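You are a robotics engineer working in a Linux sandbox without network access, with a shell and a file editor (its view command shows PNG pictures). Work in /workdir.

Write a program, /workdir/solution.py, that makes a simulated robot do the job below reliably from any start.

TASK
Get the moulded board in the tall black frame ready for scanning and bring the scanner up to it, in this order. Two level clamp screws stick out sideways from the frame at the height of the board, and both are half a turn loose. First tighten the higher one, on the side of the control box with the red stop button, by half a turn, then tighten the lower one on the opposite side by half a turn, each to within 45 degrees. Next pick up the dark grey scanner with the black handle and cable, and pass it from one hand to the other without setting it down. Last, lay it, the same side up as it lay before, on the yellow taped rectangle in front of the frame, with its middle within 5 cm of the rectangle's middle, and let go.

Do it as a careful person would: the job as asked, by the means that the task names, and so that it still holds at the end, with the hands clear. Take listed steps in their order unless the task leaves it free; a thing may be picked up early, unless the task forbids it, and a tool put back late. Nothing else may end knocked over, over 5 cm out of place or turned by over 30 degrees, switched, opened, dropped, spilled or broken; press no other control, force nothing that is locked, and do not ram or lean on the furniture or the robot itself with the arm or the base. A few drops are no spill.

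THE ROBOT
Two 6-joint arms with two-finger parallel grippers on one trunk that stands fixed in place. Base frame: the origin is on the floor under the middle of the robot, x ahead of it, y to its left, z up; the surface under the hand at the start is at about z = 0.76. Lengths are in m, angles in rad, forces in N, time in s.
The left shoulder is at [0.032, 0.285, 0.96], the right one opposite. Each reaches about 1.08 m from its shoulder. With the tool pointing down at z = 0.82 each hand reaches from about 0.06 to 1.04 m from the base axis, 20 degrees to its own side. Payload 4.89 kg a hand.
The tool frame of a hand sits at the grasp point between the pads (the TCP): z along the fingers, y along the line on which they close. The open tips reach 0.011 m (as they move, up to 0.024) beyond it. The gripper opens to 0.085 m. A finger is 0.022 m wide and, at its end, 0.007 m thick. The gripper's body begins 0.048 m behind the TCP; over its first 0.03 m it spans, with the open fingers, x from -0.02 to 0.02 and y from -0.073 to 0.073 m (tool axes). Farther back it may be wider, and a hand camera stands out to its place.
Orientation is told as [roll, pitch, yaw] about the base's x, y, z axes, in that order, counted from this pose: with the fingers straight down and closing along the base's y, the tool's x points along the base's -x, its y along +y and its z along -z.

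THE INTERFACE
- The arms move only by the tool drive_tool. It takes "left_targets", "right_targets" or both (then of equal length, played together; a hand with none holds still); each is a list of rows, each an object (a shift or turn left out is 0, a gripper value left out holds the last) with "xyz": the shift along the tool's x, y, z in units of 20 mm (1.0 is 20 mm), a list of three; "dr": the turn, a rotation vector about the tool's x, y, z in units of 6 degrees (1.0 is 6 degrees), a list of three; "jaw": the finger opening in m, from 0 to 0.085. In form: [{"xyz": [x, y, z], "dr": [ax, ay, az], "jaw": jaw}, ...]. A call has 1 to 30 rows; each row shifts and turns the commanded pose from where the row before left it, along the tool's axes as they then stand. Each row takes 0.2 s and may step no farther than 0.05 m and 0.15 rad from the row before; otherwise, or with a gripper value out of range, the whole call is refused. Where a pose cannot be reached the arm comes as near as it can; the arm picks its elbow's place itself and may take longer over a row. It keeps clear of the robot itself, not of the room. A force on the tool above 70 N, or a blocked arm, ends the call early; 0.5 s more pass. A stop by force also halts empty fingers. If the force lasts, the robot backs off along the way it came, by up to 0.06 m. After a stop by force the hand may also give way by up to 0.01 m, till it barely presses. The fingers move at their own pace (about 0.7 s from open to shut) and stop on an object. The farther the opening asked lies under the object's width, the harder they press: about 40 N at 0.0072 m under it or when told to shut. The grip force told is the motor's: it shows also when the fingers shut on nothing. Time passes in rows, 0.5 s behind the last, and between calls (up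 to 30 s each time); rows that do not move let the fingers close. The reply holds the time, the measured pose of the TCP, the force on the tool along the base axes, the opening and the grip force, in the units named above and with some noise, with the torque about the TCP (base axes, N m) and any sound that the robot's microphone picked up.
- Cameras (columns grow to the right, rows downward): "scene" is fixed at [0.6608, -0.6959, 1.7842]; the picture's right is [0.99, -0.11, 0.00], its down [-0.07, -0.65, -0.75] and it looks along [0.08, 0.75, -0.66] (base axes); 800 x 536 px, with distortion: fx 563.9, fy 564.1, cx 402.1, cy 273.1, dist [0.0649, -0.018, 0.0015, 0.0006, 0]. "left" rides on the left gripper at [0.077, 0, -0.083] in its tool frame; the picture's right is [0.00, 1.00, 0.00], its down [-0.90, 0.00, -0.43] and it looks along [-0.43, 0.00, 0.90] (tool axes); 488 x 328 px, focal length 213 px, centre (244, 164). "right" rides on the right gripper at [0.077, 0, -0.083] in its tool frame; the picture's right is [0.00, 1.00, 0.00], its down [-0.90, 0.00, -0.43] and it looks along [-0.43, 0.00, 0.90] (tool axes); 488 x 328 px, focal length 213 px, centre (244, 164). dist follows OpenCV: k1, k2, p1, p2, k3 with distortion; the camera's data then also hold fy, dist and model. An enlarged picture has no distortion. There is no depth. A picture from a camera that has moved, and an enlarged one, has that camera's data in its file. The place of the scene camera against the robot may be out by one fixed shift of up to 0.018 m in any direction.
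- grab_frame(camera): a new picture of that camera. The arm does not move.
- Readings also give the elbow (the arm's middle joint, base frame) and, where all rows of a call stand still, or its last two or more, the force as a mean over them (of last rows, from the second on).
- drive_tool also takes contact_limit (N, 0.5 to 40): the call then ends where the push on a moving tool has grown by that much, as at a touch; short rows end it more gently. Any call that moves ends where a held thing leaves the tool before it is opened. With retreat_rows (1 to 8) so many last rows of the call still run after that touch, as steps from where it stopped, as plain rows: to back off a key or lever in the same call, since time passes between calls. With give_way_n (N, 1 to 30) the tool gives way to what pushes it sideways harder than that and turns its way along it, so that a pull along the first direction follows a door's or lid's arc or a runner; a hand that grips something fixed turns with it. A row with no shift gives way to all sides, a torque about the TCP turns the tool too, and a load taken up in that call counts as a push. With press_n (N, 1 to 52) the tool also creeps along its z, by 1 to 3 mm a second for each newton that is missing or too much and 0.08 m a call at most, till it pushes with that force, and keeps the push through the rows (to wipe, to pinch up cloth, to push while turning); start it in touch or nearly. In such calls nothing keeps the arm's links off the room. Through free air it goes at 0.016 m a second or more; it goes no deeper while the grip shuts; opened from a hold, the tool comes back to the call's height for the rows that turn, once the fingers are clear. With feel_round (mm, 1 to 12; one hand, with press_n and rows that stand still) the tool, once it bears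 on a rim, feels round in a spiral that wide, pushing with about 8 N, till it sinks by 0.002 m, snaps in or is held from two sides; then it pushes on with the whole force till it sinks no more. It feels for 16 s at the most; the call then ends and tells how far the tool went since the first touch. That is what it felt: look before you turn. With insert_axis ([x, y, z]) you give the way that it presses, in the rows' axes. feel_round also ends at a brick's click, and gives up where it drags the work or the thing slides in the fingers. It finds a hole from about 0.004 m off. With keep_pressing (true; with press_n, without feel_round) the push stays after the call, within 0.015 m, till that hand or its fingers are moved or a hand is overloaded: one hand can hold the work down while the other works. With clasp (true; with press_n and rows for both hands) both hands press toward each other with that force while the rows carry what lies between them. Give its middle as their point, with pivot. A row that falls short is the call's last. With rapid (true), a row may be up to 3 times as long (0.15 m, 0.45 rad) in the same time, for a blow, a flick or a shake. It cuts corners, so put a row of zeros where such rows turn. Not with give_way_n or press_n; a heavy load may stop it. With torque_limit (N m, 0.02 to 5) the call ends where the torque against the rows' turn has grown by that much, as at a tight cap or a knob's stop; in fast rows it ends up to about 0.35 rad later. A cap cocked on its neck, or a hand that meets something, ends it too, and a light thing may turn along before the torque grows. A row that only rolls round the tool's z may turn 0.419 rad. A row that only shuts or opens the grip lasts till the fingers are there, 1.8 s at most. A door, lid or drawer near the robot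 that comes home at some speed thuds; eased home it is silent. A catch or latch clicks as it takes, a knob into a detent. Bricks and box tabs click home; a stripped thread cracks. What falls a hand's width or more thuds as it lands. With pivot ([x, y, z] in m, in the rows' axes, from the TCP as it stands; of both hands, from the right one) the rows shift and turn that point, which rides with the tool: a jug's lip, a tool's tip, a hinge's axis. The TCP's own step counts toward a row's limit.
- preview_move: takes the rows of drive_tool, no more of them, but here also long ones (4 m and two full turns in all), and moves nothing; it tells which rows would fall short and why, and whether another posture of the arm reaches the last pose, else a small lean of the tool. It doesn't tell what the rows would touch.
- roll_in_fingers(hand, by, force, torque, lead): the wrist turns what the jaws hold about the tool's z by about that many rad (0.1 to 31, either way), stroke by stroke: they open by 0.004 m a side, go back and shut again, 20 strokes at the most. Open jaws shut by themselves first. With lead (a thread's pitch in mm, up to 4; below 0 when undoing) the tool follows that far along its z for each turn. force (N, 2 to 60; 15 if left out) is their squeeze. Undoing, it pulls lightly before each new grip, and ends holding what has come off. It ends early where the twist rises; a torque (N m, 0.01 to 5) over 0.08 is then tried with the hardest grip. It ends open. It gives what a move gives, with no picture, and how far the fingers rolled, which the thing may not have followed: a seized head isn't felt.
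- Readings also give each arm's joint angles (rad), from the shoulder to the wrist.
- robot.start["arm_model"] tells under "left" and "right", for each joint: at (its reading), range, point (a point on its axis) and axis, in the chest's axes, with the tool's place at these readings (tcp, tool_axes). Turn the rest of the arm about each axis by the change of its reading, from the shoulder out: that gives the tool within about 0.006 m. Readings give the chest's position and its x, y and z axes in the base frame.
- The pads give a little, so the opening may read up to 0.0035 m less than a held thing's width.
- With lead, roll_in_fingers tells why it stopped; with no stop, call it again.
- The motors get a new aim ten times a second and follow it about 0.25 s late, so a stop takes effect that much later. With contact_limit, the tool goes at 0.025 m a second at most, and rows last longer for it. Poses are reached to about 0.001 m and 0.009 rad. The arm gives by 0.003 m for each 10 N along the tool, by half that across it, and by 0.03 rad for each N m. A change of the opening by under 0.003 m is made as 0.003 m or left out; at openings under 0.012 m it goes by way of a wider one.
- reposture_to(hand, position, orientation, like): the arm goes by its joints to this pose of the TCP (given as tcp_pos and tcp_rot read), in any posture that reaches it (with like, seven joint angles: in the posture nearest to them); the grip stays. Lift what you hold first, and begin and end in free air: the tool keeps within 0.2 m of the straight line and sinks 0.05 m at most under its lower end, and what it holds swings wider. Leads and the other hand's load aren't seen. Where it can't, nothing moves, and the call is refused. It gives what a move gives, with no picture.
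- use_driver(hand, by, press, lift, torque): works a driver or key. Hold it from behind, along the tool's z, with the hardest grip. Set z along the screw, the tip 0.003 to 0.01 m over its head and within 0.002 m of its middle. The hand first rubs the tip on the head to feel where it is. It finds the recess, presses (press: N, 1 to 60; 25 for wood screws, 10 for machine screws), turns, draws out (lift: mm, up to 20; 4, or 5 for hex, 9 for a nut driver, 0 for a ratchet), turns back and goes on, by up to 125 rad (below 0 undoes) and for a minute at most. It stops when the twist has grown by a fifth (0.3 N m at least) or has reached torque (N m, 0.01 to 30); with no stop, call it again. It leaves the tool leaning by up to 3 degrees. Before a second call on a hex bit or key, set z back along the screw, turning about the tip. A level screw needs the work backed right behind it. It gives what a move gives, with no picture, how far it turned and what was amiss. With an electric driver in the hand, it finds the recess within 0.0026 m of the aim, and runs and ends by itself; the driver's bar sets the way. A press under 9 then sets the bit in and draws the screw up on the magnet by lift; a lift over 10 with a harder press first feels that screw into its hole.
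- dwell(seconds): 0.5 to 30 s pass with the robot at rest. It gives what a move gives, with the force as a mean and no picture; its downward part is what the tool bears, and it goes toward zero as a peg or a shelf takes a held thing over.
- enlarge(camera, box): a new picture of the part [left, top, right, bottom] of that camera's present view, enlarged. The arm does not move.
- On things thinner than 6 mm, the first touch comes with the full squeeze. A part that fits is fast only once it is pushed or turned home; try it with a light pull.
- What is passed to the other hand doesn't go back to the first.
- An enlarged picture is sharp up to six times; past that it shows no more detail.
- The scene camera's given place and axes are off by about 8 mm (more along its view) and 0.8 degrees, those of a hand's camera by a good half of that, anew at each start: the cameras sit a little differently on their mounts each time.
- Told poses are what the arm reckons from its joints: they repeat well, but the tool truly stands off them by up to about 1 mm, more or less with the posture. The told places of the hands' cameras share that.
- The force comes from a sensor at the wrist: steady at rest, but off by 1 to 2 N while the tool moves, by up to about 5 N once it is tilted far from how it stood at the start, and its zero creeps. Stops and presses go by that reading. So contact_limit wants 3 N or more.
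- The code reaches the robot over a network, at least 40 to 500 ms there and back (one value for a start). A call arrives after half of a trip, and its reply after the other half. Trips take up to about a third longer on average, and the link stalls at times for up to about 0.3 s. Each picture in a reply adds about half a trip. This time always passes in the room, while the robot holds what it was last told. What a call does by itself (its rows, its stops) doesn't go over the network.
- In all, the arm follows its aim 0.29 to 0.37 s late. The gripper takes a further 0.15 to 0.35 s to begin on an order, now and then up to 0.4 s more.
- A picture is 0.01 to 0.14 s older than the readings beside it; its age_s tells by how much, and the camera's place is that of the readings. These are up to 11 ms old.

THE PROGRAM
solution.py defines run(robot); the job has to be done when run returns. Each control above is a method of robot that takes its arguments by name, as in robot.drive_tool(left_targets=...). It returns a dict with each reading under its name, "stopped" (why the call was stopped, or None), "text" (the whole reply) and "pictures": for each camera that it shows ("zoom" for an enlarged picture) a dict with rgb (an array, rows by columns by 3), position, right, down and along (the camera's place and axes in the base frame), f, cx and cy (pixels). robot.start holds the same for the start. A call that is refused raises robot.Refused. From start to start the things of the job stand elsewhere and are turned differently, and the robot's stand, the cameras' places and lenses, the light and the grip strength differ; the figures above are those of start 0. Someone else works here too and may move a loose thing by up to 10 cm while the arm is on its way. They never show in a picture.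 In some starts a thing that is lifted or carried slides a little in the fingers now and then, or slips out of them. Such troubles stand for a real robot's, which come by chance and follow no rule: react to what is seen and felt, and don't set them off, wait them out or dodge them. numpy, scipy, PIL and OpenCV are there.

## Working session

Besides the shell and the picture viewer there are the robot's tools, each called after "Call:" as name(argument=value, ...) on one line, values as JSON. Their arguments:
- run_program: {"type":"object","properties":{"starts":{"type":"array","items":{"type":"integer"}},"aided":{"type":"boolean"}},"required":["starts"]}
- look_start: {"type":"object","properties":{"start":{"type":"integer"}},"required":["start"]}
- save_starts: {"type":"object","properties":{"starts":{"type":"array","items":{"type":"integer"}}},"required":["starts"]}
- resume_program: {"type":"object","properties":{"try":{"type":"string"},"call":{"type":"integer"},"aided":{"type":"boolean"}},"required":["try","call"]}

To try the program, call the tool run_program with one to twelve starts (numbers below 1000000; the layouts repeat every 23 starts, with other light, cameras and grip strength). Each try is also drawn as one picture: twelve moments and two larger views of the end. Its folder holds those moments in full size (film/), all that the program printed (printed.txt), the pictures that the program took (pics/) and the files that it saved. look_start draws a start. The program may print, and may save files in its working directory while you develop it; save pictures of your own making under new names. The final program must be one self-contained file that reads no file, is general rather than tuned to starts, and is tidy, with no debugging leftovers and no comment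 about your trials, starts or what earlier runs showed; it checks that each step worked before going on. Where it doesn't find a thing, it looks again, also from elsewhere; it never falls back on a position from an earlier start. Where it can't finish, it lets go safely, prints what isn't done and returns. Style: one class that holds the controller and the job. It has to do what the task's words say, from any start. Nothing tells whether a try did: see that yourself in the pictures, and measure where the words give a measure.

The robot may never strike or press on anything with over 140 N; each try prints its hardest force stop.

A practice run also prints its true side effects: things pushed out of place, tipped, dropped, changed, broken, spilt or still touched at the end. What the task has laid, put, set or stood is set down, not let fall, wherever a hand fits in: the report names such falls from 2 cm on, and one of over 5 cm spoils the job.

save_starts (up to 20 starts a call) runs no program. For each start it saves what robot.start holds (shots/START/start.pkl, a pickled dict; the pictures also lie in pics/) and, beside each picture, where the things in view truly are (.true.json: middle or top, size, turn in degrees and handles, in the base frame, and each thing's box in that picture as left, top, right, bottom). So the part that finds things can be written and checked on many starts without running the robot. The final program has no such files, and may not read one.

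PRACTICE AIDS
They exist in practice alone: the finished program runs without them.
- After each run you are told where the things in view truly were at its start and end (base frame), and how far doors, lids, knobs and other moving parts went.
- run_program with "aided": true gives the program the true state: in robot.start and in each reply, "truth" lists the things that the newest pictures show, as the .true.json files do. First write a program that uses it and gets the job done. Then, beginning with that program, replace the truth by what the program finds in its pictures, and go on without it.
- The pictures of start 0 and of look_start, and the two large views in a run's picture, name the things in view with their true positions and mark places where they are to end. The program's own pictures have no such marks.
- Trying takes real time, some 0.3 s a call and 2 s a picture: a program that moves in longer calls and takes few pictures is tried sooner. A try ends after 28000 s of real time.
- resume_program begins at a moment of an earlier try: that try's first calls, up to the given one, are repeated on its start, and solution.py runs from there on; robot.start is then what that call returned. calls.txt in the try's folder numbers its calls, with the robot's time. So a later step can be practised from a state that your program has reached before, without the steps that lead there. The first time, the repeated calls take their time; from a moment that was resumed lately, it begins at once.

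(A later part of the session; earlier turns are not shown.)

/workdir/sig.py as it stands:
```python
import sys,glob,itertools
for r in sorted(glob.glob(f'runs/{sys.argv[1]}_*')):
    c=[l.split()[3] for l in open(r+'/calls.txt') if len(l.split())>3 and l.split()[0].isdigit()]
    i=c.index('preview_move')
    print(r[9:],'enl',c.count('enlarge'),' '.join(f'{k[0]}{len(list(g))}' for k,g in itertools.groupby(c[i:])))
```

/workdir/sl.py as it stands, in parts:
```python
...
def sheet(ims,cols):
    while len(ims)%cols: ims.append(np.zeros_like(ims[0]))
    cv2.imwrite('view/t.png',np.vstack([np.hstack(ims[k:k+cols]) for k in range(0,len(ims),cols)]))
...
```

```bash
cd /workdir && python3 sig.py 024 | cut -c1-150; cat > endv.py <<'E'
import glob,cv2,json,numpy as np
from sl import sheet
ims=[]
for r in sorted(glob.glob('runs/02[34]_*')):
    P=sorted(glob.glob(r+'/pics/*_left.png'))
    im=cv2.resize(cv2.imread(P[-1])[105:215,125:265],None,fx=1.7,fy=1.7,interpolation=cv2.INTER_CUBIC)
    cv2.putText(im,r.split('start')[1],(3,13),0,0.45,(0,0,255),1); ims.append(im)
sheet(ims,6)
a=cv2.imread('view/t.png')
r='runs/023_start276757/pics/'
first=sorted(p for p in glob.glob(r+'*_right.png') if int(p.split('/')[-1][:3])<139)[-2]
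row=[cv2.resize(cv2.imread(p),(357,240)) for p in [first]+[r+n+'.png' for n in ('156_right','180_right','201_left','202_right','213_left','214_right','228_right')]]
cv2.imwrite('view/t.png',np.vstack([a,np.hstack(row[:4]),np.hstack(row[4:])]))
E
python3 endv.py; cmp main.py solution.py && cmp solution.py runs/024_start46003/solution.py && echo same
```

```text
start156000 enl 22 p1 d1 g1 d1 g1 d2 g1 d5 g2 d9 g2 d10 g2 d1 g2
start22074 enl 22 p1 d1 g1 d1 g1 d2 g1 d5 g2 d9 g2 d10 g2 d1 g2
start377688 enl 22 p1 d1 g1 d1 g1 d2 g1 d6 g2 d9 g2 d10 g2 d1 g2
start387320 enl 22 p1 d1 g1 d1 g1 d2 g1 d5 g2 d9 g2 d10 g2 d1 g2
start423588 enl 22 p1 d1 g1 d1 g1 d2 g1 d5 g2 d9 g2 d10 g2 d1 g2
start46003 enl 22 p1 d1 g1 d1 g1 d2 g1 d5 g2 d9 g2 d10 g2 d1 g2
start617523 enl 22 p1 d1 g1 d1 g1 d2 g1 d7 g2 d1 g2 d1 p1 d1 g1 d1 g1 d2 g1 d5 g2 d9 g2 d10 g2 d1 g2
start704149 enl 22 p1 d1 g1 d1 g1 d2 g1 d6 g2 d9 g2 d10 g2 d1 g2
start801230 enl 22 p1 d1 g1 d1 g1 d2 g1 d7 g2 d1 g2 d1 p1 d1 g1 d1 g1 d2 g1 d5 g2 d9 g2 d10 g2 d1 g2
start821918 enl 22 p1 d1 g1 d1 g1 d2 g1 d5 g2 d9 g2 d10 g2 d1 g2
start867414 enl 22 p1 d1 g1 d1 g1 d2 g1 d5 g2 d9 g2 d10 g2 d1 g2
same
```

View /workdir/view/t.png

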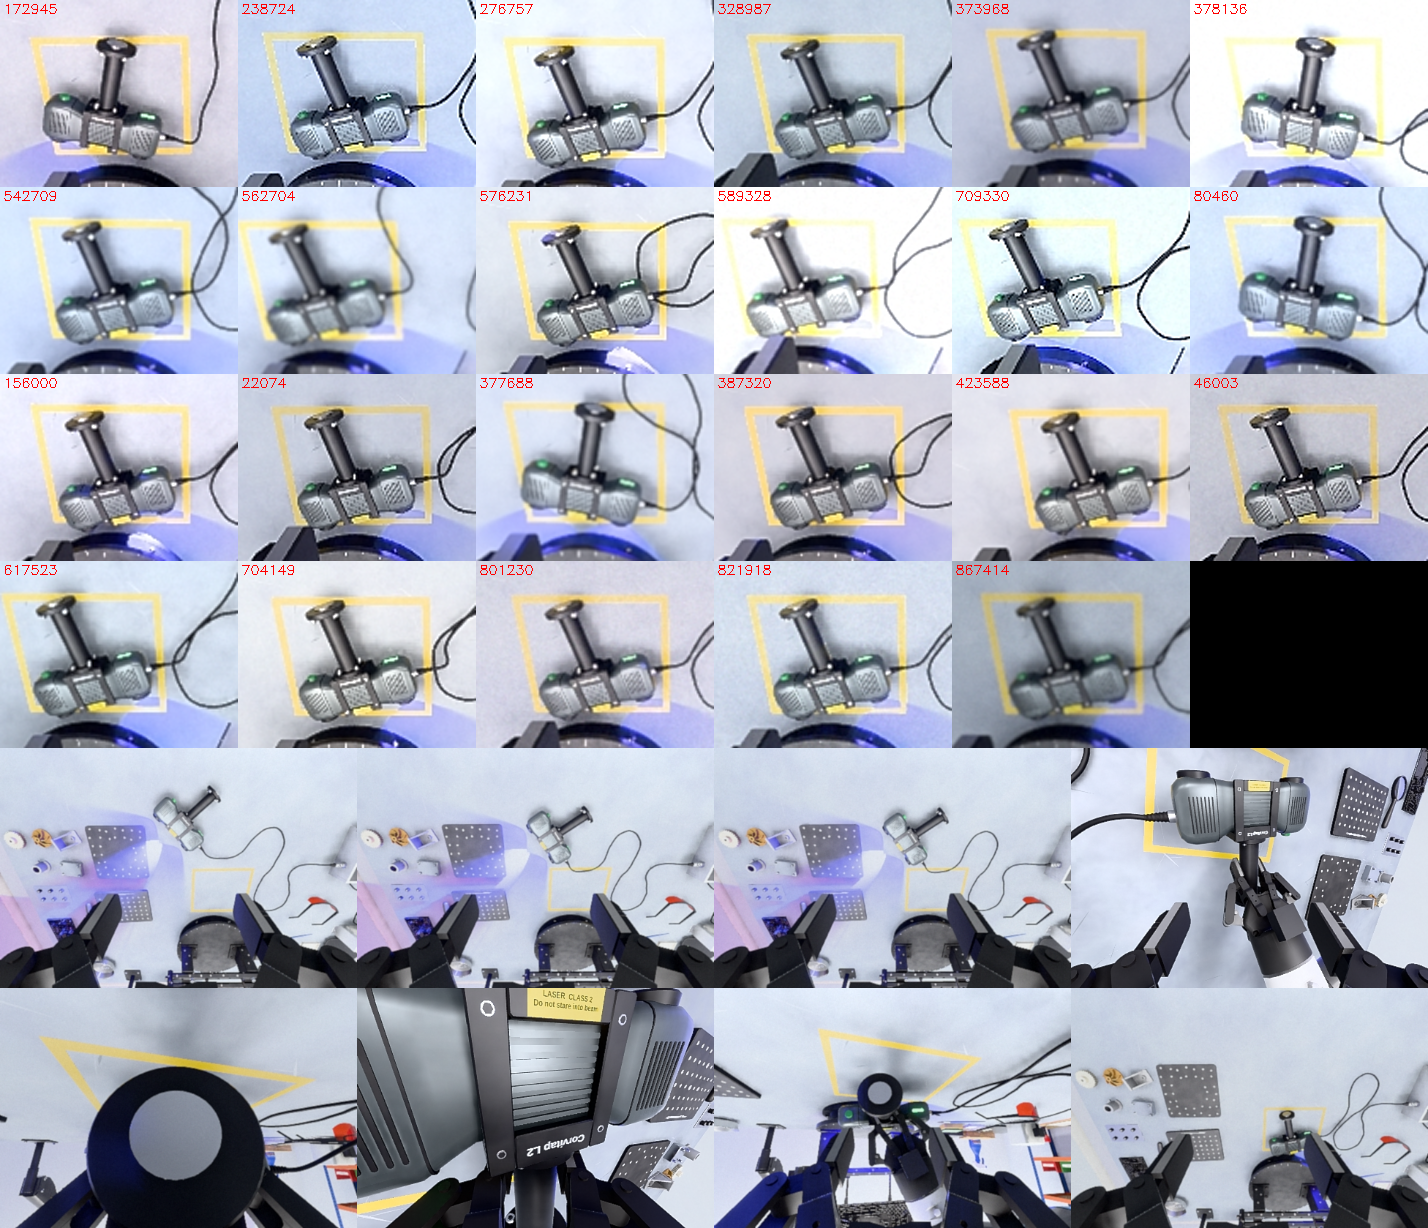

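```bash
cd /workdir && cmp solution.py main.py && echo same && python3 -m py_compile solution.py && echo compiles && wc -l solution.py && ls -l --time-style=full-iso solution.py && grep -nE '^(class|def|import|from) ' solution.py && echo '--- suspicious words:' && grep -nEi 'open\(|truth|pickle|imwrite|\.save\(|debug|np\.load|imread' solution.py; ls -dl --time-style=full-iso */ | tail -30
```

```text
same
compiles
766 solution.py
-rw-r--r-- 1 agent agent 37222 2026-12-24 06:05:54.349163554 +0000 solution.py
6:import itertools
8:import cv2
9:import numpy as np
10:from scipy.spatial.transform import Rotation
25:def rot(axis, degrees):
29:def rotvec(axes):
33:def wrap(degrees, middle=0.0, period=360.0):
37:def yaw_of(axes):
41:def wrist_yaw(hand, tool):
47:def tool_axes(fingers, camera):
51:def placed(pose, points):
55:def compose(outer, inner):
59:def inverse(pose):
63:def shifted(pose, shift):
67:def backed(tool, distance):
71:def turned(pose, point, axis, degrees):
76:def near(one, other, distance, degrees):
83:def box(xs, ys, zs):
87:def grid(halves, step):
91:def rod(radius, ys, x=0.0):
96:def rounded(radius, *spans):
103:def mirrored(solid, axis):
107:def gripper(width):
149:def handle_grip(along, depth, camera, roll=0.0):
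160:def project(view, points):
165:def sample(image, pixels, outside=0):
170:def in_front(view, shape, pose):
175:def cover(view, shape, pose):
184:def outline(view, shape, pose):
208:def contrast(views, shape, pose, shifts, margin):
223:def edges(view, points, normals, reach):
235:def fit(views, shape, pose, slack):
270:def find(views, shape, guesses, shifts, margin, slack, least):
281:def yellow_as_dark(view):
286:def label_shows(view, scanner):
293:def socket_angle(view, screw):
310:class Job:
765:def run(robot):
--- suspicious words:
drwxr-xr-x  2 agent agent 4096 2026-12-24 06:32:18.773031975 +0000 __pycache__/
drwxr-xr-x  2 agent agent 4096 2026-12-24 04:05:34.531826633 +0000 pics/
drwxr-xr-x 95 agent agent 4096 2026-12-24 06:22:50.117711981 +0000 runs/
drwxr-xr-x 25 agent agent 4096 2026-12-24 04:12:23.535841581 +0000 shots/
drwxr-xr-x  3 agent agent 4096 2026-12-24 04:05:34.515421686 +0000 start0/
drwxr-xr-x  2 agent agent 4096 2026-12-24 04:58:30.951942728 +0000 view/
```

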